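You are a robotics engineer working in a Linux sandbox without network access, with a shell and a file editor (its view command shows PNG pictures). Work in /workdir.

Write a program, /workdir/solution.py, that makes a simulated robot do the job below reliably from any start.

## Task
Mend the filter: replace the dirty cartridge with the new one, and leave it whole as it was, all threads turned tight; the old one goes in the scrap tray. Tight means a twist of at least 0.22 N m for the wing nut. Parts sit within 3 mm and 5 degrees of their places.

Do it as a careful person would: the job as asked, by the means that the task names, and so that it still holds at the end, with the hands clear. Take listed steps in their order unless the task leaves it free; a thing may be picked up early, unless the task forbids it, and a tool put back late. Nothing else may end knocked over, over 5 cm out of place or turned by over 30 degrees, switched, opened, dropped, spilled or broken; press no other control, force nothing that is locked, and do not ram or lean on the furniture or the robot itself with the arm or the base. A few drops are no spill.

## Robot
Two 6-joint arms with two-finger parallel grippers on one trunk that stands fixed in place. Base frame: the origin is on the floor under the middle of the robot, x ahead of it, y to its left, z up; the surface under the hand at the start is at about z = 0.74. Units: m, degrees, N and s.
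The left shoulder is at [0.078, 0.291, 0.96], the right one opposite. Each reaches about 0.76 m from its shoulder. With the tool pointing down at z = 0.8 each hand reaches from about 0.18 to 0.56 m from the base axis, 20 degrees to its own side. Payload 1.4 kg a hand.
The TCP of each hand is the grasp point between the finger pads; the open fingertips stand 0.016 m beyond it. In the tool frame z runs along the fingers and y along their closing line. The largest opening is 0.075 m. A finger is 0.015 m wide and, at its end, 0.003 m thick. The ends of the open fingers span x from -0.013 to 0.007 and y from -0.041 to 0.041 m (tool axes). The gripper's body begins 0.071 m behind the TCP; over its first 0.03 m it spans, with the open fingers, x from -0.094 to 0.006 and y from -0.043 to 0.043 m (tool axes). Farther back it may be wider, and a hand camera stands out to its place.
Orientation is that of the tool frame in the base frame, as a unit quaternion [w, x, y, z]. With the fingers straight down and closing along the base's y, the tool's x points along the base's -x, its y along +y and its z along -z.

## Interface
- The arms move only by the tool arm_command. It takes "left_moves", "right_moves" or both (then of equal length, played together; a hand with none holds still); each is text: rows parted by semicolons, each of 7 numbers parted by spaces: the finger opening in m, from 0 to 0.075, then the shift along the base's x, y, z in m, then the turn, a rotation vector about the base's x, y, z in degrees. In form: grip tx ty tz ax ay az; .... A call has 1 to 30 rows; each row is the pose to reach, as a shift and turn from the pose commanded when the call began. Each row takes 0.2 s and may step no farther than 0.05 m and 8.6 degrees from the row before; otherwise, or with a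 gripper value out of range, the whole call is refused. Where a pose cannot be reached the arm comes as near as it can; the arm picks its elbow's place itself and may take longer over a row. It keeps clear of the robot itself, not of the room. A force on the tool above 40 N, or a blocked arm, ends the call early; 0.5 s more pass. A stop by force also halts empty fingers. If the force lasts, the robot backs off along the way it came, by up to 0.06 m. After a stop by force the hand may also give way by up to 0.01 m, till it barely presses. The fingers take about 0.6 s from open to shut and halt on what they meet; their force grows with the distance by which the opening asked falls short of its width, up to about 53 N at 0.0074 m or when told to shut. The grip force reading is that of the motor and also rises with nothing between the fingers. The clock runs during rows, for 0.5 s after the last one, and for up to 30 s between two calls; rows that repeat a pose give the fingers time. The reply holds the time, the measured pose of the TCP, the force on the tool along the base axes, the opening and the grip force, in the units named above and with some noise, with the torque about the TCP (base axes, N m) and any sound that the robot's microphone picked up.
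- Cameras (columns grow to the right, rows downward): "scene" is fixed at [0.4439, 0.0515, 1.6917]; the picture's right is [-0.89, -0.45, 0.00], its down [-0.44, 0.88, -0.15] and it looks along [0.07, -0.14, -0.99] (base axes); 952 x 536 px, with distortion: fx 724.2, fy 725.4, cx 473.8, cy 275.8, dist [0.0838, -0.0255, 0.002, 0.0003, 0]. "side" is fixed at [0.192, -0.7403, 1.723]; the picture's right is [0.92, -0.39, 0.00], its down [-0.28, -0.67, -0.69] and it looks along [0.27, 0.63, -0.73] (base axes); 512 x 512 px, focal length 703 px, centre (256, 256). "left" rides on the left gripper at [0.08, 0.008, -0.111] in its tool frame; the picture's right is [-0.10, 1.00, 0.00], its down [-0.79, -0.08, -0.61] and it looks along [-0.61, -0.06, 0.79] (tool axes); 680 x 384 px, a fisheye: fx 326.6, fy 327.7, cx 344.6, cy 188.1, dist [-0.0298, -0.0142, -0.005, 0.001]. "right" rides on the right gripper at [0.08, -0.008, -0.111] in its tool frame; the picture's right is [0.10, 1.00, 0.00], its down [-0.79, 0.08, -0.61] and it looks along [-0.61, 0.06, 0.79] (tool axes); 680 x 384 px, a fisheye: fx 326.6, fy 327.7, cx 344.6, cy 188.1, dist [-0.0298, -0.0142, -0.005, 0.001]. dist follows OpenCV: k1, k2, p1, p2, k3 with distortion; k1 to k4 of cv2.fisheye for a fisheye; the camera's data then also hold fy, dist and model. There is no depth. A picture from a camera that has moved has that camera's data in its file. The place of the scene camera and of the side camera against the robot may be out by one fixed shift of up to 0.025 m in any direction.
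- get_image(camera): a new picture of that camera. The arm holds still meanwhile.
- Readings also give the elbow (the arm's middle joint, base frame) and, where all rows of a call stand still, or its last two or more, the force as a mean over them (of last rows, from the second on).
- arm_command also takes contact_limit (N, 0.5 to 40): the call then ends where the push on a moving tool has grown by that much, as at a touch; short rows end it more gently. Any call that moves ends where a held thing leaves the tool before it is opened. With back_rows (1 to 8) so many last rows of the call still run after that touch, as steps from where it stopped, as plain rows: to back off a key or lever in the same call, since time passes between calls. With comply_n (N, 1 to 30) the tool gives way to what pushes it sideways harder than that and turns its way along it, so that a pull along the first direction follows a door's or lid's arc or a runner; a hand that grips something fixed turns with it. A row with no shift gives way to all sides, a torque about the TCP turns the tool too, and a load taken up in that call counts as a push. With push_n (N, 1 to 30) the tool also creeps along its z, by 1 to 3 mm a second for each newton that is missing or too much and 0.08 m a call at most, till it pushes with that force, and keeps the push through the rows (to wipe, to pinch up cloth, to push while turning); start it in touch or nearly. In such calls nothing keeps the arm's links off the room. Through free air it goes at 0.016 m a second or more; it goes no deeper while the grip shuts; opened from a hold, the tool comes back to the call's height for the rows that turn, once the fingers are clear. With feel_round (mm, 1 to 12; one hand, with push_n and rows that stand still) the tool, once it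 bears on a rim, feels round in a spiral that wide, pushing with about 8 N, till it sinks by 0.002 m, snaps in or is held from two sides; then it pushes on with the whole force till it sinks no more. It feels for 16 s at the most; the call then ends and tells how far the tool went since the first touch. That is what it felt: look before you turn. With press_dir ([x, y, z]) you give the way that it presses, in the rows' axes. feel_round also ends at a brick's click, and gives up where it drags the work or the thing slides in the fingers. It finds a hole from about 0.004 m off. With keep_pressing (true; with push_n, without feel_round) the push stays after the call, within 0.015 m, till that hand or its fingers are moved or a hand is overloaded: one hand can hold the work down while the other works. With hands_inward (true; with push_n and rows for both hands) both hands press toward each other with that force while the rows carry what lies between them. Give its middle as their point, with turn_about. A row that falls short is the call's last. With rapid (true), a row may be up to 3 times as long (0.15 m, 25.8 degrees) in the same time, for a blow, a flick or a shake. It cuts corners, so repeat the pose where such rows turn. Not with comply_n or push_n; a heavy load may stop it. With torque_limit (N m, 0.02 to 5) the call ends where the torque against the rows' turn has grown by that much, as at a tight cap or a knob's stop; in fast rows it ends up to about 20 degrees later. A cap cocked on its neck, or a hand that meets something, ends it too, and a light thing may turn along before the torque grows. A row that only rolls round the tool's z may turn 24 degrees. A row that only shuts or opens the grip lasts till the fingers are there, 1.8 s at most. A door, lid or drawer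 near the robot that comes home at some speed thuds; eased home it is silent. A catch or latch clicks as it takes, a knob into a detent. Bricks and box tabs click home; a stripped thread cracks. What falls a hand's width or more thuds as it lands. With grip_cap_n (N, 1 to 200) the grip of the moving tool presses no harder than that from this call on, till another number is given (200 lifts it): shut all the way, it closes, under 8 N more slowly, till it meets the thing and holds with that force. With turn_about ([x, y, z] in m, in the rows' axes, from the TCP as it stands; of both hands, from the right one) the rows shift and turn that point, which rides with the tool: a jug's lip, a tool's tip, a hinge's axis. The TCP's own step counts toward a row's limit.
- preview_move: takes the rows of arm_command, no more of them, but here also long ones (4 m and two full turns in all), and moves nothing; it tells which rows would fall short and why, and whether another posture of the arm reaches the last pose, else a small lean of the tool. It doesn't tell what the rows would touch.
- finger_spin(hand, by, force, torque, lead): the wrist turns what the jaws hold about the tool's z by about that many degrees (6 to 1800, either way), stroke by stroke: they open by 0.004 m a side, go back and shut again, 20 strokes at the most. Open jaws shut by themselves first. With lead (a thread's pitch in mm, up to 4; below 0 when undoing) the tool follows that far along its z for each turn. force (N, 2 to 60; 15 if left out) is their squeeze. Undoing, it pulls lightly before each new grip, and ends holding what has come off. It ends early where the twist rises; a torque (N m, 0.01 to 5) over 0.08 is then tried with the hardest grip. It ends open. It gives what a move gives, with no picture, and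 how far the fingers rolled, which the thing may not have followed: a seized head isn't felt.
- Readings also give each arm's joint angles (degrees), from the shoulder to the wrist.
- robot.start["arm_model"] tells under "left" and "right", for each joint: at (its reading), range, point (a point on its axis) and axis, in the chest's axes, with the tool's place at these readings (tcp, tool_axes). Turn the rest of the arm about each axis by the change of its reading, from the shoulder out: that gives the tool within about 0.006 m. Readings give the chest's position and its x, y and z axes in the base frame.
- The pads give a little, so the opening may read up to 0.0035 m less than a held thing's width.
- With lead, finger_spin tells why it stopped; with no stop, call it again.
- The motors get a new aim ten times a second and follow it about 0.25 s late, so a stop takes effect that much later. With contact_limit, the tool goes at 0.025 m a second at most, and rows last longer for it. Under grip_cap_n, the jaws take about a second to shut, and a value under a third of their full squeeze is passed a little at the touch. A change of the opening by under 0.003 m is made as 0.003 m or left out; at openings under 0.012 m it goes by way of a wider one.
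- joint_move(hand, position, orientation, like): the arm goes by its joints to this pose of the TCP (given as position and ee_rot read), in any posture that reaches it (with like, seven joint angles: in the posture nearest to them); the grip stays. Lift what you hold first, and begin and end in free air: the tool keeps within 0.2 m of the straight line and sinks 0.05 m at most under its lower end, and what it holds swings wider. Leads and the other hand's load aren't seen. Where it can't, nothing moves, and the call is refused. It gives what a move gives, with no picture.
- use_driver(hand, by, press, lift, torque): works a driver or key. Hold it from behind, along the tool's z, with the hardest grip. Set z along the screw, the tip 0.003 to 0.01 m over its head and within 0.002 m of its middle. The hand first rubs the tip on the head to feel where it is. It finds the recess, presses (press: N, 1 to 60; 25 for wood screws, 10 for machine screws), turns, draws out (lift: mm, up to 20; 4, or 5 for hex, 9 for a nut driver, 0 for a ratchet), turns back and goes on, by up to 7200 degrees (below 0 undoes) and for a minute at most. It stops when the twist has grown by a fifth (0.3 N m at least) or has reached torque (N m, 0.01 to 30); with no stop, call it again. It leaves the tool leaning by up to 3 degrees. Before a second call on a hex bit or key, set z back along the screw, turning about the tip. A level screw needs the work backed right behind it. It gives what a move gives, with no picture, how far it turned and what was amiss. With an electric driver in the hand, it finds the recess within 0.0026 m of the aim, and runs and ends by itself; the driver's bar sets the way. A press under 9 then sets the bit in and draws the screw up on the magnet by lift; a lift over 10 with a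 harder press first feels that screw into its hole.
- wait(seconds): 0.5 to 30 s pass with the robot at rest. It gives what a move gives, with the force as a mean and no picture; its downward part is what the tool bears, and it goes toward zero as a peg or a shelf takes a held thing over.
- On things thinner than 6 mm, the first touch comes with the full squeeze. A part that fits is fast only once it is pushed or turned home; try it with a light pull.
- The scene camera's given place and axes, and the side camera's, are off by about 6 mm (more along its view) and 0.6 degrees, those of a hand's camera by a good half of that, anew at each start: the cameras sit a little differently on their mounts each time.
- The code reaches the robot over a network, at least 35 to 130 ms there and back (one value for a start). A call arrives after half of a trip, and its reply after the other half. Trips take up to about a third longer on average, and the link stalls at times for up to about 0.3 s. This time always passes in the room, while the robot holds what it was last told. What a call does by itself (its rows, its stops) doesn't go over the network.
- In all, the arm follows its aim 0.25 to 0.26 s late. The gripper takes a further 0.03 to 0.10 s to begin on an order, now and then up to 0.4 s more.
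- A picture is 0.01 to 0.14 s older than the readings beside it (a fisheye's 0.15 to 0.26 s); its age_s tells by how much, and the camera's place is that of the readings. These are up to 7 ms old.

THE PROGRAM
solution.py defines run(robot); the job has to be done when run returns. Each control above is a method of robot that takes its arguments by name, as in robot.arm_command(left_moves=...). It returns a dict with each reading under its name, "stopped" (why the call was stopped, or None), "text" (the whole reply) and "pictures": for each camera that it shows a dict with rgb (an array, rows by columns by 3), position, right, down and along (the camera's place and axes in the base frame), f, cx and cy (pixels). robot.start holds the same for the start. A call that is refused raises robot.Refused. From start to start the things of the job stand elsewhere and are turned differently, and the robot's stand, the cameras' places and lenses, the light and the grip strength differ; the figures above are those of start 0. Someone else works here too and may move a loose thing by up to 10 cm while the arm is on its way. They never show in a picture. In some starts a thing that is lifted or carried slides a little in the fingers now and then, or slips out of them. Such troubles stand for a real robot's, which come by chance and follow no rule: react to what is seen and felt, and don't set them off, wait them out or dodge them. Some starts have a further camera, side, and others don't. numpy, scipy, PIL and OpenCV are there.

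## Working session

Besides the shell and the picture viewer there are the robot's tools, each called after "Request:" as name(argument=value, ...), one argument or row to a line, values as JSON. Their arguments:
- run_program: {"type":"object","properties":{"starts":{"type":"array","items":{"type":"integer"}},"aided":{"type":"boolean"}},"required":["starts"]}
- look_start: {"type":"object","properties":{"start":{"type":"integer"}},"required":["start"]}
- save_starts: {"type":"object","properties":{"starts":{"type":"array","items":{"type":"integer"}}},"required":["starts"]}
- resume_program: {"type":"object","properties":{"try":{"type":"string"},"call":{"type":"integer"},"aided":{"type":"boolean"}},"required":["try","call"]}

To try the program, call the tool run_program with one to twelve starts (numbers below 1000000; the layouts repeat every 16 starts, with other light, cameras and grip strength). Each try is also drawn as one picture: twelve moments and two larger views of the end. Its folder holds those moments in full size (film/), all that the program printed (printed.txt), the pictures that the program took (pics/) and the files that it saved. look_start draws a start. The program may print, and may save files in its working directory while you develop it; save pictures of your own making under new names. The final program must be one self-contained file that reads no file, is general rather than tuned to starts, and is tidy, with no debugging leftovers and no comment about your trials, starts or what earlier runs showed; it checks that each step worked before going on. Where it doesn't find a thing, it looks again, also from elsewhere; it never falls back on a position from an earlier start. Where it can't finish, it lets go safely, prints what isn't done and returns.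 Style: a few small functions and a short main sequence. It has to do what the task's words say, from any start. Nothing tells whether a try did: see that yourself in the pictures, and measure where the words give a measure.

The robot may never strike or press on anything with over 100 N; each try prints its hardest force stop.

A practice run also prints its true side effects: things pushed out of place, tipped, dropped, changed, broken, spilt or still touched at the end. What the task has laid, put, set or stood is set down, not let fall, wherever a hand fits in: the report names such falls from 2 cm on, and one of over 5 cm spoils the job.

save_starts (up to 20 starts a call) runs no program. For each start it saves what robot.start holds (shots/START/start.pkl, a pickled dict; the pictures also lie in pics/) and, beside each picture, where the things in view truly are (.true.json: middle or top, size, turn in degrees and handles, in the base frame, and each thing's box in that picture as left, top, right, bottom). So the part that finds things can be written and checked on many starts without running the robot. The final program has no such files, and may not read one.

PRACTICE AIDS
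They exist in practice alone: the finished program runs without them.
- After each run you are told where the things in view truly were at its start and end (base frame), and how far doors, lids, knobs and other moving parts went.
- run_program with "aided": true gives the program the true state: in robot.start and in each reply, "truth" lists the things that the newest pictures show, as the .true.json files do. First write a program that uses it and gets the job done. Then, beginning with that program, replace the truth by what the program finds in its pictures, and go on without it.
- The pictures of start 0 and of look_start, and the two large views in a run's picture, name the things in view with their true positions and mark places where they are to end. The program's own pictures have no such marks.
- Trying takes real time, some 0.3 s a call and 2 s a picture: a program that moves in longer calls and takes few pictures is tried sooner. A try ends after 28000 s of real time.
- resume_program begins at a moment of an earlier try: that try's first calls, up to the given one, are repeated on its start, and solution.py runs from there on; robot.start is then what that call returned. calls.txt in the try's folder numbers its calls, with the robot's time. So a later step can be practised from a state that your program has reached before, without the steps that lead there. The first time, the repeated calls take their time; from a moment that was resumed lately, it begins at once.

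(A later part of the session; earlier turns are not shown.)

```bash
cd /workdir/dev; sed -n 520,660p job.py; echo ------; cat dbg.py; cat mk.sh; cat ed.py
```

```text
    nut.at = upright(nut.at[:3, 3], yaw_of(nut.at) + (turned if tips else way * max(way * turned - 24, 0)))
    return tips, why


def unscrew(hand, nut):
    """Undo the nut till it is seen to follow a light pull."""
    hand.span = nut.width
    for i in range(60):
        tips, why = stroke(hand, nut, 1, lead=6 if i < 2 else 0, angle=8)
        if tips and not why and nut.at[2, 3] > nut.seat + 0.006:
            aim, pulled = hand.aim, raised(hand.where(), 0.008)
            take(hand, nut)
            for _ in range(2):
                hand.steer(pulled)
            check_hold(hand, nut)
            if held(hand, nut)[2, 3] > nut.at[2, 3] + 0.003:
                return
            hand.send([aim] * 2)
            nut.in_hand = None
    raise Trouble("the wing nut does not come off")


def screw_down(hand, nut):
    """Run the nut down till it meets the cover, then turn it slowly till the twist has been reached twice."""
    def seated():
        return nut.at[2, 3] < nut.seat + 0.0015

    stops = 0
    for _ in range(80):
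        if stops:
            stops += "torque" in stroke(hand, nut, -1, lead=6, angle=2, torque_limit=0.35)[1]
        else:
            stops += "torque" in stroke(hand, nut, -1, angle=4 if seated() else 8, torque_limit=0.15)[1] and seated()
        if stops == 3:
            hand.set_grip(0.06)
            see_nut(hand, nut)
            return seated()
    raise Trouble("the wing nut does not come tight")


# ---------------------------------------------------------------- the job

def persist(hand, part, attempt):
    """Find the part and make the attempt, again and again till it tells that the work is done."""
    park(hand.other)
    part.tried = []
    for _ in range(10):
        locate(hand, part)
        try:
            if attempt():
                return
        except (Trouble, hand.robot.Refused) as trouble:
            print(f"Trying again: {trouble}.")
            release(hand, part)
    raise Trouble(f"the {part.name} did not get to its place")


def bring(hand, part, put, there):
    """Pick the part up and put it, till it is seen to be there; failing that, the other hand sets it out first."""
    def attempt():
        if there() and part.placed:
            return True
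        pick(hand, part)
        put()
        part.placed = True

    def set_out():
        pick(hand.other, part)
        set_down(hand.other, part)
        return True

    part.placed = False
    try:
        persist(hand, part, attempt)
    except Trouble as trouble:
        print(f"Trying the other hand: {trouble}.")
        persist(hand.other, part, set_out)
        persist(hand, part, attempt)


def remove(hand, part):
    bring(hand, part, lambda: set_down(hand, part), lambda: standing(part.at) and not on_stud(part.at))


def scrap(hand, part):
    def in_tray():
        x, y, z = abs(apply(inv(find_tray(hand, part.table)), part.middle()))
        return x < 0.045 and y < 0.06 and z < part.height / 2 + 0.012

    bring(hand, part, lambda: set_down(hand, part, [part.table.tray[:3, 3]]), in_tray)


def install(hand, part):
    top = part.seat + (0.010 if part.winged else 0.002)
    bring(hand, part, lambda: (put_on_stud if standing(part.at) else set_down)(hand, part),
          lambda: on_stud(part.at) and part.at[2, 3] < top)


def tighten(hand, nut):
    persist(hand, nut, lambda: (screw_down if on_stud(nut.at) else install)(hand, nut))


def plan(robot, left, right):
    nut = Part("wing nut", NUT, (38.8, 17, 20), (19, 17), (111, 126), least=0.3, pitch=22)
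    cover = Part("cover", COVER, (64.4, 64.4, 81), (53, 45), (30, 66), least=0.35, neck=(76, 25))
    spring = Part("spring", SPRING, (23, 23, 18), (20, 12), (74, 126), least=0.4, pitch=22)
    dirty = Part("dirty cartridge", DIRTY, (46, 46, 44), (30, 22), (30, 37), least=0.4, pitch=34, reversible=True)
    new = Part("new cartridge", CARTRIDGE, (46, 46, 44), (32, 22), (30, 37), least=0.27, reversible=True)
    table = Table({nut: (-0.115, 0.03), spring: (-0.105, -0.045), cover: (-0.19, -0.08),
                   new: (0, 0.18), dirty: (-0.1, -0.2)})
    new.at = upright(new.home)
    closed_filter = BASE + placed(cover.at, COVER)
    return [("find the filter", survey, robot, (left, right), table),
            ("sight the right hand", calibrate, right, closed_filter),
            ("sight the left hand", calibrate, left, closed_filter),
            ("find the new cartridge", find_spare, left, new),
            ("take off the wing nut", remove, left, nut),
            ("take off the cover", remove, left, cover),
            ("take off the spring", remove, left, spring),
            ("put the dirty cartridge in the scrap tray", scrap, right, dirty),
            ("fit the new cartridge", install, left, new),
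            ("fit the spring", install, left, spring),
            ("fit the cover", install, left, cover),
            ("fit the wing nut", install, left, nut),
            ("tighten the wing nut", tighten, left, nut)]


def run(robot):
    left, right = Hand(robot, "left"), Hand(robot, "right")
    left.other, right.other = right, left
    steps = plan(robot, left, right)
    for i, (_, step, *arguments) in enumerate(steps):
        try:
            step(*arguments)
        except (Trouble, robot.Refused) as trouble:
            print(f"Stopped: {trouble}. Not done: {'; '.join(task for task, *_ in steps[i:])}.")
            break
    for hand in (left, right):
        with contextlib.suppress(Trouble, robot.Refused):
            hand.set_grip(OPEN)
            park(hand)
------


# ---- development harness (not part of the final program)
import pickle, time, traceback, os, sys, builtins, zlib
np.set_printoptions(precision=1,suppress=True,linewidth=220)
DBG=dict(n=0,log=[],matches=[],resume=None,t0=time.time(),drops=[],short=[],part=None,way=0,go_on=False)
LOG=open('log.txt','w')
def print(*a,**k):
    builtins.print(*a,file=LOG,flush=True)
    if str(a[0]).startswith(('Trying','Stopped','DROP','Traceback')): DBG['short'].append(' '.join(map(str,a))[:70].replace('Trying again: ',''))
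TRUE={'new cartridge':'new cartridge','spring':'filter spring','cover':'finned filter cover','wing nut':'wing nut','dirty cartridge':'dirty cartridge'}
def overlay(view,solids,z=2):
    o=cv2.resize(np.clip(view.rgb*1.25,0,255).astype(np.uint8),None,fx=z,fy=z,interpolation=cv2.INTER_CUBIC)
    for c,col,sg in solids:
        if not in_sight(c): continue
        _,uv,n=view.outline(c); d,ok=view.edges(col,sg,uv,n,2)
        for u,dd,k in zip(uv,d,ok):
            if abs(u).max()<2000: cv2.circle(o,tuple(np.round((u+.5)*z-.5).astype(int)),0,((0,255,0) if abs(dd)<0.8 else (255,255,0)) if k else (0,160,255),1)
    return o
def snap(view,solids=(),tag=''):
    cv2.imwrite(f"d{DBG['robot'].n:04d}_{tag}.jpg",overlay(view,placed(inv(view.pose),solids))[...,::-1],[1,85])
def keep(view,tag,**kw):
    pic=dict(view.picture); pic['rgb']=cv2.imencode('.png',pic['rgb'])[1]
    DBG['log'].append(dict(tag=tag,pic=pic,pose=view.pose.copy(),n=DBG['robot'].n,truth=dict(DBG['robot'].truth),seen=dict(DBG['robot'].seen),**kw))
_vi=View.__init__
def _vinit(self,picture):
    _vi(self,picture); self.picture=picture; DBG['view']=self
View.__init__=_vinit
class Proxy:
    def __init__(s,robot,n=0): s.r=robot; s.start=robot.start; s.Refused=robot.Refused; s.n=n; s.truth={}; s.seen={}; s.take(robot.start)
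    def take(s,r):
        for t in r.get('truth',[]) or []: s.truth[t['name']]=t; s.seen[t['name']]=s.n
    def __getattr__(s,name):
        def call(**kw):
            s.n+=1
            try: r=getattr(s.r,name)(**kw)
            except s.Refused as e: print('     #',s.n,name,'REFUSED',e); raise
            s.take(r)
            extra=[l for l in r['text'].split('\n') if not l.startswith(('left_','right_','left joints','right joints','chest','clock','taken','truth'))]
            if extra: print('     #',s.n,name,str(extra)[:170])
            return r
        return call
    def t(s,name):
        t=s.truth.get(TRUE.get(name,name))
        return t and ((np.array(t['centre'])-origin())*1000).round(0).tolist()+[t['yaw'],t['tilt']]
def origin():
    t=DBG['robot'].truth.get('scrap')
    DBG.setdefault('origin',np.array(t['top'])+[-0.05,0.23,-0.004] if t else None)
    return DBG['origin'] if DBG['origin'] is not None else np.array([0.5,0.05,0.74])
def tell(h): return f"open {h.reading('opening')*1000:.1f} F{h.reading('wrist_force')} Tz {h.reading('torque')[2]:.2f}"
def NOTE(tag,part,at,extra='',pic=True):
    robot=DBG['robot']; view=DBG['view']; t=robot.truth.get(TRUE[part.name]); err=''
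    if t:
        err=f"true {robot.t(part.name)}" + ('' if robot.seen[TRUE[part.name]]>=robot.n-1 else '(old)')
        if at is not None: err+=f" err {(apply(at,[0,0,part.height/2])+origin()-t['centre'])*1000}"
    where='None' if at is None else f"{at[:3,3]*1000} yaw {yaw_of(at):.0f} tilt {np.degrees(np.arccos(np.clip(at[2,2],-1,1))):.1f}"
    print(f'  [{robot.n}]',tag,part.name,where,'share',sorted(round(float(m[1]),2) for m in DBG['matches'])[::-1][:4],f'marks {getattr(view,"support",0):.2f}',err,extra)
    if pic:
        snap(view,BASE+(placed(at,part.solids) if at is not None else []),f'{tag}_{part.name.split()[0]}'); keep(view,tag,name=part.name,at=at,before=part.at.copy())
    DBG['matches']=[]
def wrap(name,after,before=None):
    f=globals()[name]
    def g(*a,**k):
        b=before and before(*a,**k)
        r=f(*a,**k); after(r,b,*a,**k); return r
    globals()[name]=g
wrap('match',lambda r,b,*a: DBG['matches'].append(r))
wrap('spot',lambda r,b,view,part,*a: NOTE('spot',part,r[0] if r[1]>0.65 else None,'' if r[1]>1 else 'UNSURE',pic=r[1]>0.65 or DBG['robot'].n%3==0))
wrap('check_hold',lambda r,b,hand,part: NOTE('hold',part,hand.where()@part.in_hand,f"moved {gap(b,part.in_hand)*[1000,1000,1000,57.3,57.3,57.3]} {tell(hand)}"),lambda hand,part: part.in_hand.copy())
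_see=see_nut
def see_nut(hand,nut):
    DBG['n']+=1
    try: _see(hand,nut)
    finally: NOTE('nut',nut,nut.at,pic=DBG['n']%8==1 or DBG['matches'][-1][1]<0.3)
wrap('stroke',lambda r,b,hand,nut,way,lead=0,**k: (lead or r[1]) and print('     stroke',way,'lead',lead,r[0],r[1][:60],tell(hand)))
wrap('spot_tray',lambda r,b,*a: (print(f"  [{DBG['robot'].n}] tray",None if r is None else (r[:3,3]*1000,round(yaw_of(r))),DBG['robot'].t('scrap tray')),snap(DBG['view'],[],'tray'),keep(DBG['view'],'tray',at=r)))
wrap('let_go',lambda r,b,hand,part: print(f"  [{DBG['robot'].n}] let go {part.name} at",part.at[:3,3]*1000,f"tilt {np.degrees(np.arccos(np.clip(part.at[2,2],-1,1))):.1f}"))
def _ch(r,b,hand,part,groups,*a,**k):
    w,m=r; print(f"  [{DBG['robot'].n}] chose",[(g,i) for g,(_,ps) in enumerate(groups) for i,p in enumerate(ps) if p is m],"at",m[:3,3]*1000,f"y-h {(yaw_of(m)-hand.heading(m[:3,3])+180)%360-180:.0f} pitch {np.degrees(np.arcsin(-m[2,0])):.0f} roll {np.degrees(np.arcsin(m[2,1])):.0f} room {room(hand,part,apply(m,gripper(min(w+SLACK,OPEN)))).min()*1000:.0f}")
_follow=Hand.follow
def _dfollow(self,stops):
    e=[]
    for s in stops:
        _follow(self,[s]); e.append(gap(s,self.where())[:3]*1000)
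    DBG.setdefault('res',[]).extend(e)
    if self.grip==0 and len(stops)>1: print('     via',[(s[:3,3]*1000).round().astype(int).tolist() for s in stops],'dz',np.array(e)[:,2])
Hand.follow=_dfollow
wrap('choose',_ch)
def _cal(r,b,hand,l): print('  calibrated',np.degrees(hand.error[:6]),hand.error[6:9]*1000,np.degrees(hand.error[9:12]),hand.error[12:15]*1000,np.degrees(hand.error[15:]),round(DBG['view'].support,2)); snap(DBG['view'],l,'cal')
wrap('calibrate',_cal)
wrap('survey',lambda r,b,robot,hands,table,*a: keep(DBG['view'],'overview') or print('  site',hands[0].site[:3,3]*1000,round(yaw_of(hands[0].site),1),[(p.name,(bare_places(hands[0],p)[0,:2]*1000).round().tolist()) for p in table.parts]))
# practice drops: DBG['drops'] = [(part name, path length after the pick), ...]
def _picked(r,b,hand,part): DBG['part']=part; DBG['way']=0
wrap('take',_picked)
_send=Hand.send
def _dsend(self,path,**o):
    p=DBG['part']; d=next((d for d in DBG['drops'] if p is not None and d[0]==p.name and d[1]==DBG['step']),None)
    if d and p.in_hand is not None and self.grip==0:
        pts=[self.chain(q)[0][:3,3] for q in [self.aim]+list(path)]
        for k in range(len(path)):
            DBG['way']+=np.linalg.norm(pts[k+1]-pts[k])
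            at=self.frame(self.error)@self.chain(path[k]+self.error[:6])[0]@p.in_hand
            if d[2](DBG['way'],at) and k<26:
                DBG['drops'].remove(d); start=self.chain(self.aim)[0]; path=(list(path)+[path[-1]]*2)[:k+3]
                rows=[gap(start,self.chain(q)[0])*[1,1,1,*np.degrees([1,1,1])] for q in path]
                text=";".join(" ".join(f"{v:.5f}" for v in (0 if i<=k else min(self.span+0.008,OPEN),*row)) for i,row in enumerate(rows))
                self.note(self.robot.arm_command(**{f"{self.side}_moves":text})); self.aim=path[-1]
                print('DROP',p.name,(at[:3,3]*1000).round()); DBG['way']=0; self.grip=0
                _send(self,[self.aim]*3)
                return "the held thing left the tool"
    return _send(self,path,**o)
Hand.send=_dsend
_plan=plan; _run=run
def plan(robot,left,right):
    steps=_plan(robot,left,right)
    parts={a.name:a for s in steps for a in s if isinstance(a,Part)}; DBG['parts']=parts; DBG['hands']=left,right
    first=0; table=parts['cover'].table
    if DBG['resume']:
        first,robot.n,hs,ps,DBG['origin'],table.clutter,table.tray=pickle.load(open(DBG['resume'],'rb'))
        for h,d in zip((left,right),hs): h.__dict__.update(d)
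        for k,d in ps.items():
            if isinstance(d,dict): parts[k].__dict__.update(d)
            else: parts[k].at,parts[k].in_hand,parts[k].home=d
    def save(i,name):
        pickle.dump((i,robot.n,[{k:v for k,v in h.__dict__.items() if k not in('robot','other')} for h in (left,right)],{k:{a:v for a,v in p.__dict__.items() if a in ('at','in_hand')} for k,p in parts.items()},origin(),table.clutter,table.tray),open(name,'wb'))
    DBG['save']=save
    def staged(i,task,step):
        def go(*a):
            print(f"STEP {i} {task} call {robot.n} t {time.time()-DBG['t0']:.0f}"); DBG['step']=i
            save(i,f'ck{i}.pkl')
            try: return step(*a)
            except Trouble as t:
                if not DBG['go_on'] or i not in (4,5,6,7): raise
                print('Stopped (going on)',t)
        return go
    return [(task,staged(i,task,step),*a) for i,(task,step,*a) in enumerate(steps)][first:DBG.get('last')]
_locate=locate
def locate(hand,part):
    if DBG['short']: DBG['save'](DBG['step'],f"ckc{DBG['robot'].n}.pkl")
    return _locate(hand,part)
def run(robot):
    DBG["robot"]=Proxy(robot)
    if DBG['resume']: DBG['robot'].start=pickle.load(open(os.path.dirname(DBG['resume'])+'/start.pkl','rb'))
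    pickle.dump(DBG['robot'].start,open('start.pkl','wb'))
    DBG['rng']=np.random.default_rng(zlib.crc32(DBG['robot'].start['pictures']['scene']['rgb'].tobytes()))
    DBG.get('setup',lambda:0)()
    try: _run(DBG["robot"])
    except Exception: print(traceback.format_exc())
    finally: pickle.dump(DBG['log'],open('log.pkl','wb'))
    if DBG.get('res'): print('trail',np.percentile(DBG['res'],[0,5,50,95,100],axis=0).T.round(1).tolist())
    print('END',DBG['robot'].n,f"t {time.time()-DBG['t0']:.0f}")
    builtins.print(len(DBG['short']),'notes; last:',DBG['short'][-1:], 'END',DBG['robot'].n,f"t {time.time()-DBG['t0']:.0f}")
#!/bin/bash
cd /workdir/dev; cat core.py job.py dbg.py ${1:-exp.py} > ../solution.py; python3 -m py_compile ../solution.py
class F:
    def __init__(s,f): s.f='/workdir/dev/'+f; s.s=open(s.f).read()
    def rep(s,a,b,n=1):
        assert s.s.count(a)==n,(a,s.s.count(a)); s.s=s.s.replace(a,b); s.save()
    def cut(s,a,b,new):
        assert s.s.count(a)==1,(a,s.s.count(a)); i=s.s.index(a); j=s.s.index(b,i) if b else len(s.s); s.s=s.s[:i]+new+s.s[j:]; s.save()
    def save(s): open(s.f,'w').write(s.s)
core,job,dbg=F('core.py'),F('job.py'),F('dbg.py')
```

Request:
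run_program(
  starts=[28,29,30,31,32,33,34,35,36,37,38,39],
  aided=true,
)

```text
start 28: the program ran to its end; ended at 1435 s after 992 calls; force stops 0; side effects: none; picture: runs/018_start28/film.png
truly, at the start (base frame, m): new cartridge middle [0.507, 0.231, 0.762], turned -53.0 degrees; finned filter cover middle [0.5, 0.05, 0.81], turned -90.0 degrees; wing nut middle [0.5, 0.05, 0.861], turned -90.0 degrees; scrap top [0.55, -0.18, 0.744], turned -90.0 degrees; front sprocket middle [0.28, 0.17, 0.748], turned -78.0 degrees; smallest silver gear middle [0.34, 0.29, 0.749], turned -94.0 degrees; scrap tray middle [0.55, -0.18, 0.756], turned -90.0 degrees
truly, at the end (base frame, m): new cartridge middle [0.5, 0.05, 0.792], turned -74.0 degrees; finned filter cover middle [0.5, 0.05, 0.81], turned -48.0 degrees; wing nut middle [0.5, 0.05, 0.861], turned -92.0 degrees; dirty cartridge middle [0.553, -0.178, 0.766], turned -115.0 degrees; scrap top [0.55, -0.18, 0.744], turned -90.0 degrees; smallest silver gear middle [0.34, 0.29, 0.749], turned -94.0 degrees; front sprocket middle [0.28, 0.17, 0.748], turned -78.0 degrees; scrap tray middle [0.55, -0.18, 0.756], turned -90.0 degrees
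0 notes; last: [] END 992 t 817

start 29: the program ran to its end; ended at 1445 s after 1011 calls; force stops 0; side effects: none; picture: runs/018_start29/film.png
truly, at the start (base frame, m): new cartridge middle [0.492, 0.25, 0.762], turned -61.0 degrees; finned filter cover middle [0.5, 0.05, 0.81], turned -90.0 degrees; wing nut middle [0.5, 0.05, 0.861], turned -90.0 degrees; scrap top [0.55, -0.18, 0.744], turned -90.0 degrees; front sprocket middle [0.28, 0.17, 0.748], turned -78.0 degrees; smallest silver gear middle [0.34, 0.29, 0.749], turned -94.0 degrees; scrap tray middle [0.55, -0.18, 0.756], turned -90.0 degrees
truly, at the end (base frame, m): new cartridge middle [0.5, 0.05, 0.792], turned -83.0 degrees; finned filter cover middle [0.5, 0.05, 0.81], turned -91.0 degrees; wing nut middle [0.5, 0.05, 0.861], turned -91.0 degrees; dirty cartridge middle [0.553, -0.178, 0.766], turned -114.0 degrees; scrap top [0.55, -0.18, 0.744], turned -90.0 degrees; smallest silver gear middle [0.34, 0.29, 0.749], turned -94.0 degrees; front sprocket middle [0.28, 0.17, 0.748], turned -78.0 degrees; scrap tray middle [0.55, -0.18, 0.756], turned -90.0 degrees
0 notes; last: [] END 1011 t 809

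start 30: the program ran to its end; ended at 1505 s after 1060 calls; force stops 0; side effects: none; picture: runs/018_start30/film.png
truly, at the start (base frame, m): new cartridge middle [0.525, 0.199, 0.762], turned -98.0 degrees; finned filter cover middle [0.5, 0.05, 0.81], turned -90.0 degrees; wing nut middle [0.5, 0.05, 0.861], turned -90.0 degrees; scrap top [0.55, -0.18, 0.744], turned -90.0 degrees; front sprocket middle [0.28, 0.17, 0.748], turned -78.0 degrees; smallest silver gear middle [0.34, 0.29, 0.749], turned -94.0 degrees; scrap tray middle [0.55, -0.18, 0.756], turned -90.0 degrees
truly, at the end (base frame, m): new cartridge middle [0.5, 0.05, 0.792], turned -78.0 degrees; finned filter cover middle [0.5, 0.05, 0.81], turned -90.0 degrees; wing nut middle [0.5, 0.05, 0.861], turned -91.0 degrees; dirty cartridge middle [0.563, -0.174, 0.766], turned -114.0 degrees; scrap top [0.55, -0.18, 0.744], turned -90.0 degrees; smallest silver gear middle [0.34, 0.29, 0.749], turned -94.0 degrees; front sprocket middle [0.28, 0.17, 0.748], turned -78.0 degrees; scrap tray middle [0.55, -0.18, 0.756], turned -90.0 degrees
2 notes; last: ['the left hand has no room for the spring.'] END 1060 t 845

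start 31: the program ran to its end; ended at 1401 s after 1011 calls; force stops 0; side effects: none; picture: runs/018_start31/film.png
truly, at the start (base frame, m): new cartridge middle [0.448, 0.283, 0.762], turned -55.0 degrees; finned filter cover middle [0.5, 0.05, 0.81], turned -90.0 degrees; wing nut middle [0.5, 0.05, 0.861], turned -90.0 degrees; scrap top [0.55, -0.18, 0.744], turned -90.0 degrees; scrap tray middle [0.55, -0.18, 0.756], turned -90.0 degrees; front sprocket middle [0.28, 0.17, 0.748], turned -78.0 degrees; smallest silver gear middle [0.34, 0.29, 0.749], turned -94.0 degrees
truly, at the end (base frame, m): new cartridge middle [0.5, 0.05, 0.792], turned -82.0 degrees; filter spring middle [0.394, -0.122, 0.752], turned -7.0 degrees; finned filter cover middle [0.312, -0.032, 0.78], turned -114.0 degrees; wing nut middle [0.314, 0.066, 0.75], turned -119.0 degrees; dirty cartridge middle [0.554, -0.178, 0.766], turned -114.0 degrees; scrap top [0.55, -0.18, 0.744], turned -90.0 degrees; smallest silver gear middle [0.34, 0.29, 0.749], turned -94.0 degrees; front sprocket middle [0.28, 0.17, 0.748], turned -78.0 degrees; scrap tray middle [0.55, -0.18, 0.756], turned -90.0 degrees
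17 notes; last: ['Stopped: the spring did not get to its place. Not done: fit the spring'] END 1011 t 881

start 32: the program ran to its end; ended at 1492 s after 1049 calls; force stops 0; side effects: none; picture: runs/018_start32/film.png
truly, at the start (base frame, m): new cartridge middle [0.562, 0.168, 0.762], turned -121.0 degrees; finned filter cover middle [0.5, 0.05, 0.81], turned -90.0 degrees; wing nut middle [0.5, 0.05, 0.861], turned -90.0 degrees; scrap top [0.55, -0.18, 0.744], turned -90.0 degrees; front sprocket middle [0.28, 0.17, 0.748], turned -78.0 degrees; smallest silver gear middle [0.34, 0.29, 0.749], turned -94.0 degrees; scrap tray middle [0.55, -0.18, 0.756], turned -90.0 degrees
truly, at the end (base frame, m): new cartridge middle [0.5, 0.05, 0.792], turned -167.0 degrees; finned filter cover middle [0.5, 0.05, 0.81], turned -90.0 degrees; wing nut middle [0.5, 0.05, 0.861], turned -92.0 degrees; dirty cartridge middle [0.553, -0.177, 0.766], turned -114.0 degrees; scrap top [0.55, -0.18, 0.744], turned -90.0 degrees; smallest silver gear middle [0.34, 0.29, 0.749], turned -94.0 degrees; front sprocket middle [0.28, 0.17, 0.748], turned -78.0 degrees; scrap tray middle [0.55, -0.18, 0.756], turned -90.0 degrees
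0 notes; last: [] END 1049 t 844

start 33: the program ran to its end; ended at 1491 s after 996 calls; force stops 0; side effects: none; picture: runs/018_start33/film.png
truly, at the start (base frame, m): new cartridge middle [0.54, 0.221, 0.762], turned -79.0 degrees; finned filter cover middle [0.5, 0.05, 0.81], turned -90.0 degrees; wing nut middle [0.5, 0.05, 0.861], turned -90.0 degrees; scrap top [0.55, -0.18, 0.744], turned -90.0 degrees; front sprocket middle [0.28, 0.17, 0.748], turned -78.0 degrees; smallest silver gear middle [0.34, 0.29, 0.749], turned -94.0 degrees; scrap tray middle [0.55, -0.18, 0.756], turned -90.0 degrees
truly, at the end (base frame, m): new cartridge middle [0.5, 0.05, 0.792], turned -100.0 degrees; finned filter cover middle [0.5, 0.05, 0.81], turned -91.0 degrees; wing nut middle [0.5, 0.05, 0.861], turned -91.0 degrees; dirty cartridge middle [0.551, -0.179, 0.766], turned -114.0 degrees; scrap top [0.55, -0.18, 0.744], turned -90.0 degrees; smallest silver gear middle [0.34, 0.29, 0.749], turned -94.0 degrees; front sprocket middle [0.28, 0.17, 0.748], turned -78.0 degrees; scrap tray middle [0.55, -0.18, 0.756], turned -90.0 degrees
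1 notes; last: ['the spring is no longer where it was.'] END 996 t 831

start 34: the program ran to its end; ended at 1510 s after 1014 calls; force stops 0; side effects: none; picture: runs/018_start34/film.png
truly, at the start (base frame, m): new cartridge middle [0.437, 0.225, 0.762], turned -118.0 degrees; finned filter cover middle [0.5, 0.05, 0.81], turned -90.0 degrees; wing nut middle [0.5, 0.05, 0.861], turned -90.0 degrees; scrap top [0.55, -0.18, 0.744], turned -90.0 degrees; front sprocket middle [0.28, 0.17, 0.748], turned -78.0 degrees; smallest silver gear middle [0.34, 0.29, 0.749], turned -94.0 degrees; scrap tray middle [0.55, -0.18, 0.756], turned -90.0 degrees
truly, at the end (base frame, m): new cartridge middle [0.5, 0.05, 0.792], turned -135.0 degrees; finned filter cover middle [0.5, 0.05, 0.81], turned -94.0 degrees; wing nut middle [0.5, 0.05, 0.861], turned -90.0 degrees; dirty cartridge middle [0.551, -0.178, 0.766], turned -112.0 degrees; scrap top [0.55, -0.18, 0.744], turned -90.0 degrees; smallest silver gear middle [0.34, 0.29, 0.749], turned -94.0 degrees; front sprocket middle [0.28, 0.17, 0.748], turned -78.0 degrees; scrap tray middle [0.55, -0.18, 0.756], turned -90.0 degrees
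0 notes; last: [] END 1014 t 828

start 35: the program ran to its end; ended at 1492 s after 993 calls; force stops 0; side effects: none; picture: runs/018_start35/film.png
truly, at the start (base frame, m): new cartridge middle [0.408, 0.222, 0.762], turned -56.0 degrees; finned filter cover middle [0.5, 0.1, 0.81], turned -90.0 degrees; wing nut middle [0.5, 0.1, 0.861], turned -90.0 degrees; scrap top [0.55, -0.13, 0.744], turned -90.0 degrees; front sprocket middle [0.28, 0.22, 0.748], turned -78.0 degrees; smallest silver gear middle [0.34, 0.34, 0.749], turned -94.0 degrees; scrap tray middle [0.55, -0.13, 0.756], turned -90.0 degrees
truly, at the end (base frame, m): new cartridge middle [0.5, 0.1, 0.792], turned -69.0 degrees; finned filter cover middle [0.5, 0.1, 0.81], turned -91.0 degrees; wing nut middle [0.5, 0.1, 0.861], turned -85.0 degrees; dirty cartridge middle [0.553, -0.126, 0.766], turned -112.0 degrees; scrap top [0.55, -0.13, 0.744], turned -90.0 degrees; smallest silver gear middle [0.34, 0.34, 0.749], turned -94.0 degrees; front sprocket middle [0.28, 0.22, 0.748], turned -78.0 degrees; scrap tray middle [0.55, -0.13, 0.756], turned -90.0 degrees
0 notes; last: [] END 993 t 808

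start 36: the program ran to its end; ended at 1720 s after 1205 calls; force stops 0; side effects: none; picture: runs/018_start36/film.png
truly, at the start (base frame, m): new cartridge middle [0.549, 0.234, 0.762], turned -82.0 degrees; finned filter cover middle [0.5, 0.05, 0.81], turned -90.0 degrees; wing nut middle [0.5, 0.05, 0.861], turned -90.0 degrees; scrap top [0.55, -0.18, 0.744], turned -90.0 degrees; front sprocket middle [0.28, 0.17, 0.748], turned -78.0 degrees; smallest silver gear middle [0.34, 0.29, 0.749], turned -94.0 degrees; scrap tray middle [0.55, -0.18, 0.756], turned -90.0 degrees
truly, at the end (base frame, m): new cartridge middle [0.5, 0.05, 0.792], turned -104.0 degrees; finned filter cover middle [0.5, 0.05, 0.81], turned -90.0 degrees; wing nut middle [0.5, 0.05, 0.861], turned -93.0 degrees; dirty cartridge middle [0.551, -0.177, 0.766], turned -114.0 degrees; scrap top [0.55, -0.18, 0.744], turned -90.0 degrees; smallest silver gear middle [0.34, 0.29, 0.749], turned -94.0 degrees; front sprocket middle [0.28, 0.17, 0.748], turned -78.0 degrees; scrap tray middle [0.55, -0.18, 0.756], turned -90.0 degrees
1 notes; last: ['the spring does not go onto the stud.'] END 1205 t 945

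start 37: the program ran to its end; ended at 1643 s after 1113 calls; force stops 0; side effects: none; picture: runs/018_start37/film.png
truly, at the start (base frame, m): new cartridge middle [0.454, 0.205, 0.762], turned -119.0 degrees; finned filter cover middle [0.5, 0.05, 0.81], turned -90.0 degrees; wing nut middle [0.5, 0.05, 0.861], turned -90.0 degrees; scrap top [0.55, -0.18, 0.744], turned -90.0 degrees; front sprocket middle [0.28, 0.17, 0.748], turned -78.0 degrees; smallest silver gear middle [0.34, 0.29, 0.749], turned -94.0 degrees; scrap tray middle [0.55, -0.18, 0.756], turned -90.0 degrees
truly, at the end (base frame, m): new cartridge middle [0.5, 0.05, 0.792], turned -135.0 degrees; finned filter cover middle [0.5, 0.05, 0.81], turned -120.0 degrees; wing nut middle [0.5, 0.05, 0.861], turned -92.0 degrees; dirty cartridge middle [0.557, -0.176, 0.766], turned -111.0 degrees; scrap top [0.55, -0.18, 0.744], turned -90.0 degrees; smallest silver gear middle [0.34, 0.29, 0.749], turned -94.0 degrees; front sprocket middle [0.28, 0.17, 0.748], turned -78.0 degrees; scrap tray middle [0.55, -0.18, 0.756], turned -90.0 degrees
1 notes; last: ['the cover is not in the fingers.'] END 1113 t 886

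start 38: the program ran to its end; ended at 1430 s after 986 calls; force stops 0; side effects: none; picture: runs/018_start38/film.png
truly, at the start (base frame, m): new cartridge middle [0.488, 0.235, 0.762], turned -104.0 degrees; finned filter cover middle [0.5, 0.05, 0.81], turned -90.0 degrees; wing nut middle [0.5, 0.05, 0.861], turned -90.0 degrees; scrap top [0.55, -0.18, 0.744], turned -90.0 degrees; front sprocket middle [0.28, 0.17, 0.748], turned -78.0 degrees; smallest silver gear middle [0.34, 0.29, 0.749], turned -94.0 degrees; scrap tray middle [0.55, -0.18, 0.756], turned -90.0 degrees
truly, at the end (base frame, m): new cartridge middle [0.5, 0.05, 0.792], turned -124.0 degrees; finned filter cover middle [0.501, 0.05, 0.81], turned -91.0 degrees; wing nut middle [0.5, 0.05, 0.861], turned -90.0 degrees; dirty cartridge middle [0.552, -0.179, 0.766], turned -115.0 degrees; scrap top [0.55, -0.18, 0.744], turned -90.0 degrees; smallest silver gear middle [0.34, 0.29, 0.749], turned -94.0 degrees; front sprocket middle [0.28, 0.17, 0.748], turned -78.0 degrees; scrap tray middle [0.55, -0.18, 0.756], turned -90.0 degrees
0 notes; last: [] END 986 t 805

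start 39: the program ran to its end; ended at 1509 s after 1004 calls; force stops 0; side effects: none; picture: runs/018_start39/film.png
truly, at the start (base frame, m): new cartridge middle [0.532, 0.247, 0.762], turned -103.0 degrees; finned filter cover middle [0.5, 0.05, 0.81], turned -90.0 degrees; wing nut middle [0.5, 0.05, 0.861], turned -90.0 degrees; scrap top [0.55, -0.18, 0.744], turned -90.0 degrees; front sprocket middle [0.28, 0.17, 0.748], turned -78.0 degrees; smallest silver gear middle [0.34, 0.29, 0.749], turned -94.0 degrees; scrap tray middle [0.55, -0.18, 0.756], turned -90.0 degrees
truly, at the end (base frame, m): new cartridge middle [0.5, 0.05, 0.792], turned -125.0 degrees; finned filter cover middle [0.501, 0.05, 0.81], turned -91.0 degrees; wing nut middle [0.5, 0.05, 0.861], turned -90.0 degrees; dirty cartridge middle [0.552, -0.178, 0.766], turned -114.0 degrees; scrap top [0.55, -0.18, 0.744], turned -90.0 degrees; smallest silver gear middle [0.34, 0.29, 0.749], turned -94.0 degrees; front sprocket middle [0.28, 0.17, 0.748], turned -78.0 degrees; scrap tray middle [0.55, -0.18, 0.756], turned -90.0 degrees
1 notes; last: ['the left hand has no room for the spring.'] END 1004 t 823
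```

```bash
cd /workdir/runs; sed -n '/STEP 6/,/STEP 7/p' 018_start31/log.txt | cut -c1-230; sed -n '/STEP 9/,$p' 018_start31/log.txt | cut -c1-230 | head -50
```

```text
STEP 6 take off the spring call 347 t 312
  [351] spot spring [-0.4  0.1 75. ] yaw 3 tilt 0.5 share [0.45, 0.45, 0.3, 0.26] marks 0.46 true [0.0, -0.0, 83.0, -90.0, 0] err [-0.5  0.1  1. ] 
  [351] chose [(0, 0)] at [-3.9  2.1 96.6] y-h 0 pitch 22 roll 0 room 60
  [354] spot spring [-0.9  0.5 75. ] yaw 4 tilt 1.3 share [0.46, 0.38, 0.35, 0.34] marks 0.41 true [0.0, -0.0, 83.0, -90.0, 0] err [-1.1  0.7  1. ] 
  [384] hold spring [ -2.1   1.7 144. ] yaw -30 tilt 0.4 share [0.49, 0.48] marks 0.28 true [-1.0, 1.0, 152.0, -90.0, 0] err [-1.1  0.8  1. ] moved [ 0.1 -0.1 -1.3  0.   0.9  0.1] open 22.7 F[ 0.8 -1.3 -0.5] Tz -0.01
  [384] chose [(0, 2)] at [-105.4  -41.3   20.1] y-h -45 pitch 22 roll 0 room 21
     via [[-5, 4, 162], [-57, -20, 162], [-57, -20, 70], [-105, -41, 70], [-105, -41, 60]] dz [ 1.9 -2.4  5.4 -3.   5.3]
  [389] hold spring [-99.7 -46.8  46. ] yaw -87 tilt 1.2 share [0.53, 0.52] marks 0.15 true [-100.0, -47.0, 54.0, -146.0, 1] err [0.2 0.4 1. ] moved [-0.3 -0.1  0.4  0.1 -0.5  0. ] open 22.7 F[1.1 0.1 1. ] Tz 0.01
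  [408] hold spring [-105.1  -45.6    1.5] yaw -87 tilt 0.4 share [0.62, 0.55] marks 0.17 true [-105.0, -48.0, 9.0, -146.0, 1] err [-0.2  2.4  1.5] moved [ 0.9  0.  -1.1  0.   0.3  0.1] open 22.7 F[-1.1  0.7  4.7] Tz 0.01
  [413] let go spring at [-105.8  -46.1    1.7] tilt 0.3
  [417] spot spring [-106.5  -46.5    1.7] yaw -82 tilt 0.3 share [0.62] marks 0.54 true [-105.0, -48.0, 9.0, -146.0, 0] err [-1.6  1.5  1.7] 
STEP 7 put the dirty cartridge in the scrap tray call 417 t 365
STEP 9 fit the spring call 603 t 476
  [606] spot spring [-106.2  -46.7    1.7] yaw -85 tilt 0.4 share [0.73] marks 0.57 true [-105.0, -48.0, 9.0, -146.0, 0] err [-1.3  1.3  1.7] 
  [606] chose [(0, 2)] at [-109.4  -43.9   22.2] y-h 0 pitch 38 roll 0 room 9
  [610] spot spring [-106.6  -47.    18.1] yaw 3 tilt 180.0 share [0.49, 0.42, 0.38, 0.37] marks 0.45 true [-105.0, -48.0, 9.0, -146.0, 0] err [-1.6  0.9  0.1] 
  [610] chose [(0, 0)] at [-114.2  -40.3   18.7] y-h 0 pitch 50 roll 0 room 8
  [615] spot spring [-107.2  -47.4   18. ] yaw 3 tilt 179.9 share [0.45, 0.43, 0.39, 0.38] marks 0.38 true [-105.0, -48.0, 9.0, -146.0, 0] err [-2.2  0.6 -0. ] 
  [634] hold spring [-106.4  -47.5   29. ] yaw -42 tilt 178.1 share [0.53, 0.49] marks 0.27 true [-105.0, -47.0, 21.0, -146.0, 1] err [-1.5 -0.3 -1. ] moved [-0.7 -0.1  1.3 -0.   1.3  0.3] open 22.4 F[-0.3 -0.9 -2. ] Tz 0.00
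  [634] chose [(1, 136)] at [-162.5   79.4   22.2] y-h 88 pitch -39 roll 0 room 12
     via [[-114, -40, 78], [-142, 22, 78], [-142, 22, 80], [-162, 79, 80], [-162, 79, 62]] dz [-5.   0.4 -1.4  3.2  2.2]
  [640] hold spring [-156.4   79.7   51.3] yaw 57 tilt 89.5 share [0.55, 0.5] marks 0.52 true [-161.0, 72.0, 55.0, -34.0, 88] err [-0.3  0.1 -3.6] moved [-1.9  0.1  2.1  0.1  1.1 -0.4] open 22.4 F[0.5 0.1 0.3] Tz -0.01
  [660] hold spring [-164.3   77.4    7.7] yaw 57 tilt 90.0 share [0.57, 0.57] marks 0.49 true [-169.0, 70.0, 12.0, -34.0, 88] err [-0.2 -0.1 -4.3] moved [ 0.1  0.   0.2  0.  -0.5 -0.1] open 22.4 F[-2.2  1.6  3. ] Tz -0.01
  [665] let go spring at [-164.    77.2    8.6] tilt 89.9
  [669] spot spring [-161.9   80.8    8.5] yaw 55 tilt 88.5 share [0.59] marks 0.44 true [-169.0, 71.0, 12.0, -33.0, 90] err [ 1.9  2.4 -3.3] 
  [669] chose [(1, 1)] at [-166.6   74.1   16.6] y-h -92 pitch 12 roll 0 room 13
  [673] spot spring [-161.6   80.9    6.9] yaw 55 tilt 89.3 share [0.37, 0.36, 0.33, 0.31] marks 0.36 true [-169.0, 71.0, 12.0, -33.0, 90] err [ 2.3  2.5 -5. ] UNSURE
Trying again: the spring is no longer where it was.
  [677] spot spring [-166.2   81.4    8.3] yaw 63 tilt 88.7 share [0.47, 0.47, 0.3, 0.23] marks 0.42 true [-169.0, 71.0, 12.0, -33.0, 90] err [-1.3  2.4 -3.5] 
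  [677] chose [(1, 4)] at [-173.4   67.3   16.4] y-h 98 pitch 12 roll 0 room 12
  [681] spot spring [-169.9   65.1   11.5] yaw 39 tilt 90.3 share [0.41, 0.37, 0.31, 0.19] marks 0.54 true [-169.0, 71.0, 12.0, -33.0, 90] err [ 6.2 -0.3 -0.5] 
  [681] chose [(0, 1)] at [-157.5   74.9   19.3] y-h 71 pitch -40 roll 0 room 8
  [686] spot spring [-164.1   73.4   12. ] yaw -118 tilt 86.6 share [0.46, 0.35, 0.35, 0.3] marks 0.44 true [-169.0, 71.0, 12.0, -33.0, 90] err [ 0.7 -5.5  0.5] 
  [686] chose [(1, 4)] at [-171.5   59.5   20.5] y-h 98 pitch 12 roll 0 room 15
  [691] spot spring None share [0.16] marks 0.55 true [-169.0, 71.0, 12.0, -33.0, 90] UNSURE
Trying again: the spring is no longer where it was.
  [695] spot spring [-167.4   76.    11.3] yaw -123 tilt 89.7 share [0.61, 0.41, 0.37, 0.34] marks 0.45 true [-169.0, 71.0, 12.0, -33.0, 90] err [-3.3 -2.6 -0.6] 
  [695] chose [(1, 2)] at [-169.9   72.1   16. ] y-h -89 pitch 44 roll 0 room 6
  [699] spot spring [-172.3   69.8    9. ] yaw -111 tilt 92.8 share [0.3] marks 0.27 true [-169.0, 71.0, 12.0, -33.0, 90] err [-6.6 -9.6 -3.5] UNSURE
Trying again: the spring is no longer where it was.
  [703] spot spring [-167.6   81.5   11.3] yaw -122 tilt 90.0 share [0.47, 0.44, 0.34, 0.31] marks 0.45 true [-169.0, 71.0, 12.0, -33.0, 90] err [-3.3  2.9 -0.7] 
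  [703] chose [(2, 0)] at [-177.3   77.    17.8] y-h 2 pitch 28 roll 0 room 16
  [707] spot spring [-167.7   82.6   10.7] yaw -122 tilt 90.7 share [0.4] marks 0.35 true [-169.0, 71.0, 12.0, -33.0, 90] err [-3.5  4.  -1.4] 
  [724] hold spring [-164.5   79.9   23.9] yaw 58 tilt 90.6 share [0.49, 0.42] marks 0.17 true [-170.0, 71.0, 25.0, -33.0, 90] err [ 0.6  1.3 -1.2] moved [ -3.1   1.    2.7   0.  -11.8  -0.5] open 17.8 F[ 0.7  0.3 -1.9] Tz 0.01
  [724] chose [(1, 2)] at [-105.3  -35.3   20.7] y-h -46 pitch 16 roll -0 room 20
     via [[-179, 79, 71], [-105, -35, 71], [-105, -35, 61]] dz [-3.8  1.6  3.4]
  [728] hold spring [-91.7 -45.4  55.8] yaw 4 tilt 90.3 share [0.57, 0.56] marks 0.21 true [-101.0, -47.0, 56.0, -87.0, 90] err [ 0.3  1.  -0.3] moved [-0.   0.1 -0.5  0.3 -0.   0.1] open 17.8 F[0.6 0.  0.4] Tz 0.06
  [746] hold spring [-98.7 -44.   12.1] yaw 3 tilt 89.6 share [0.61, 0.61] marks 0.21 true [-108.0, -46.0, 12.0, -87.0, 91] err [0.3 1.5 0.2] moved [0.2 0.  0.3 0.2 0.2 0. ] open 17.8 F[-2.6  1.9  3.3] Tz 0.02
  [751] let go spring at [-99.  -43.5  12.2] tilt 89.6
  [755] spot spring [-100.2  -39.9   11.9] yaw 3 tilt 89.9 share [0.55] marks 0.54 true [-108.0, -41.0, 12.0, -87.0, 90] err [-1.2  0.6 -0.1] 
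  [755] chose [(2, 0)] at [-109.5  -34.6   18.4] y-h -46 pitch 28 roll 0 room 15
  [759] spot spring [-100.2  -40.8   10.5] yaw -3 tilt 89.7 share [0.46, 0.42, 0.35, 0.32] marks 0.32 true [-108.0, -41.0, 12.0, -87.0, 90] err [-1.2  0.8 -1.5] 
  [780] hold spring [-100.4  -39.4   15.3] yaw -3 tilt 89.3 share [0.6, 0.6] marks 0.17 true [-110.0, -41.0, 15.0, -93.0, 91] err [0.6 2.1 0.4] moved [-0.1 -0.5 -1.1  0.3 -0.2 -0.3] open 17.8 F[-0.7  0.6 -1.7] Tz 0.03
  [780] chose [(1, 22)] at [-108.5  -74.    18. ] y-h -45 pitch 28 roll 0 room 11
     via [[-109, -33, 68], [-109, -74, 68], [-109, -74, 58]] dz [-6.7  0.8  3.1]
  [784] hold spring [-97.7 -82.   54.9] yaw -1 tilt 90.4 share [0.57, 0.56] marks 0.13 true [-107.0, -84.0, 55.0, -90.0, 90] err [ 0.3  2.1 -0.2] moved [ 0.  -0.1  0.3  0.1 -0.1  0.2] open 17.8 F[0.6 0.8 0.3] Tz -0.03
  [803] hold spring [-99.6 -81.7  12.1] yaw -1 tilt 90.2 share [0.6, 0.6] marks 0.14 true [-109.0, -84.0, 12.0, -90.0, 90] err [0.4 2.3 0. ] moved [-0.1 -0.  -0.2  0.1 -0.1  0.2] open 17.8 F[-1.9  1.3  3.2] Tz -0.01
  [808] let go spring at [-99.8 -81.2  12.1] tilt 90.1
  [812] spot spring [-100.6  -82.1   11.8] yaw 4 tilt 90.1 share [0.37, 0.34, 0.33, 0.28] marks 0.55 true [-109.0, -83.0, 12.0, -90.0, 90] err [-0.6  0.3 -0.2] 
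  [812] chose [(2, 0)] at [-110.   -76.9   18.3] y-h -41 pitch 28 roll 0 room 9
  [816] spot spring [-99.9 -82.5  11.8] yaw -1 tilt 90.2 share [0.44, 0.38, 0.35, 0.32] marks 0.23 true [-109.0, -83.0, 12.0, -90.0, 90] err [ 0.1  0.7 -0.2] 
  [833] hold spring [-100.6  -81.5   22.4] yaw -1 tilt 89.5 share [0.51, 0.46] marks 0.13 true [-110.0, -82.0, 23.0, -91.0, 91] err [ 0.4  0.7 -0.5] moved [ 1.   0.6  0.2  0.1  0.2 -0.6] open 17.8 F[ 0.4  0.1 -0.8] Tz 0.00
```

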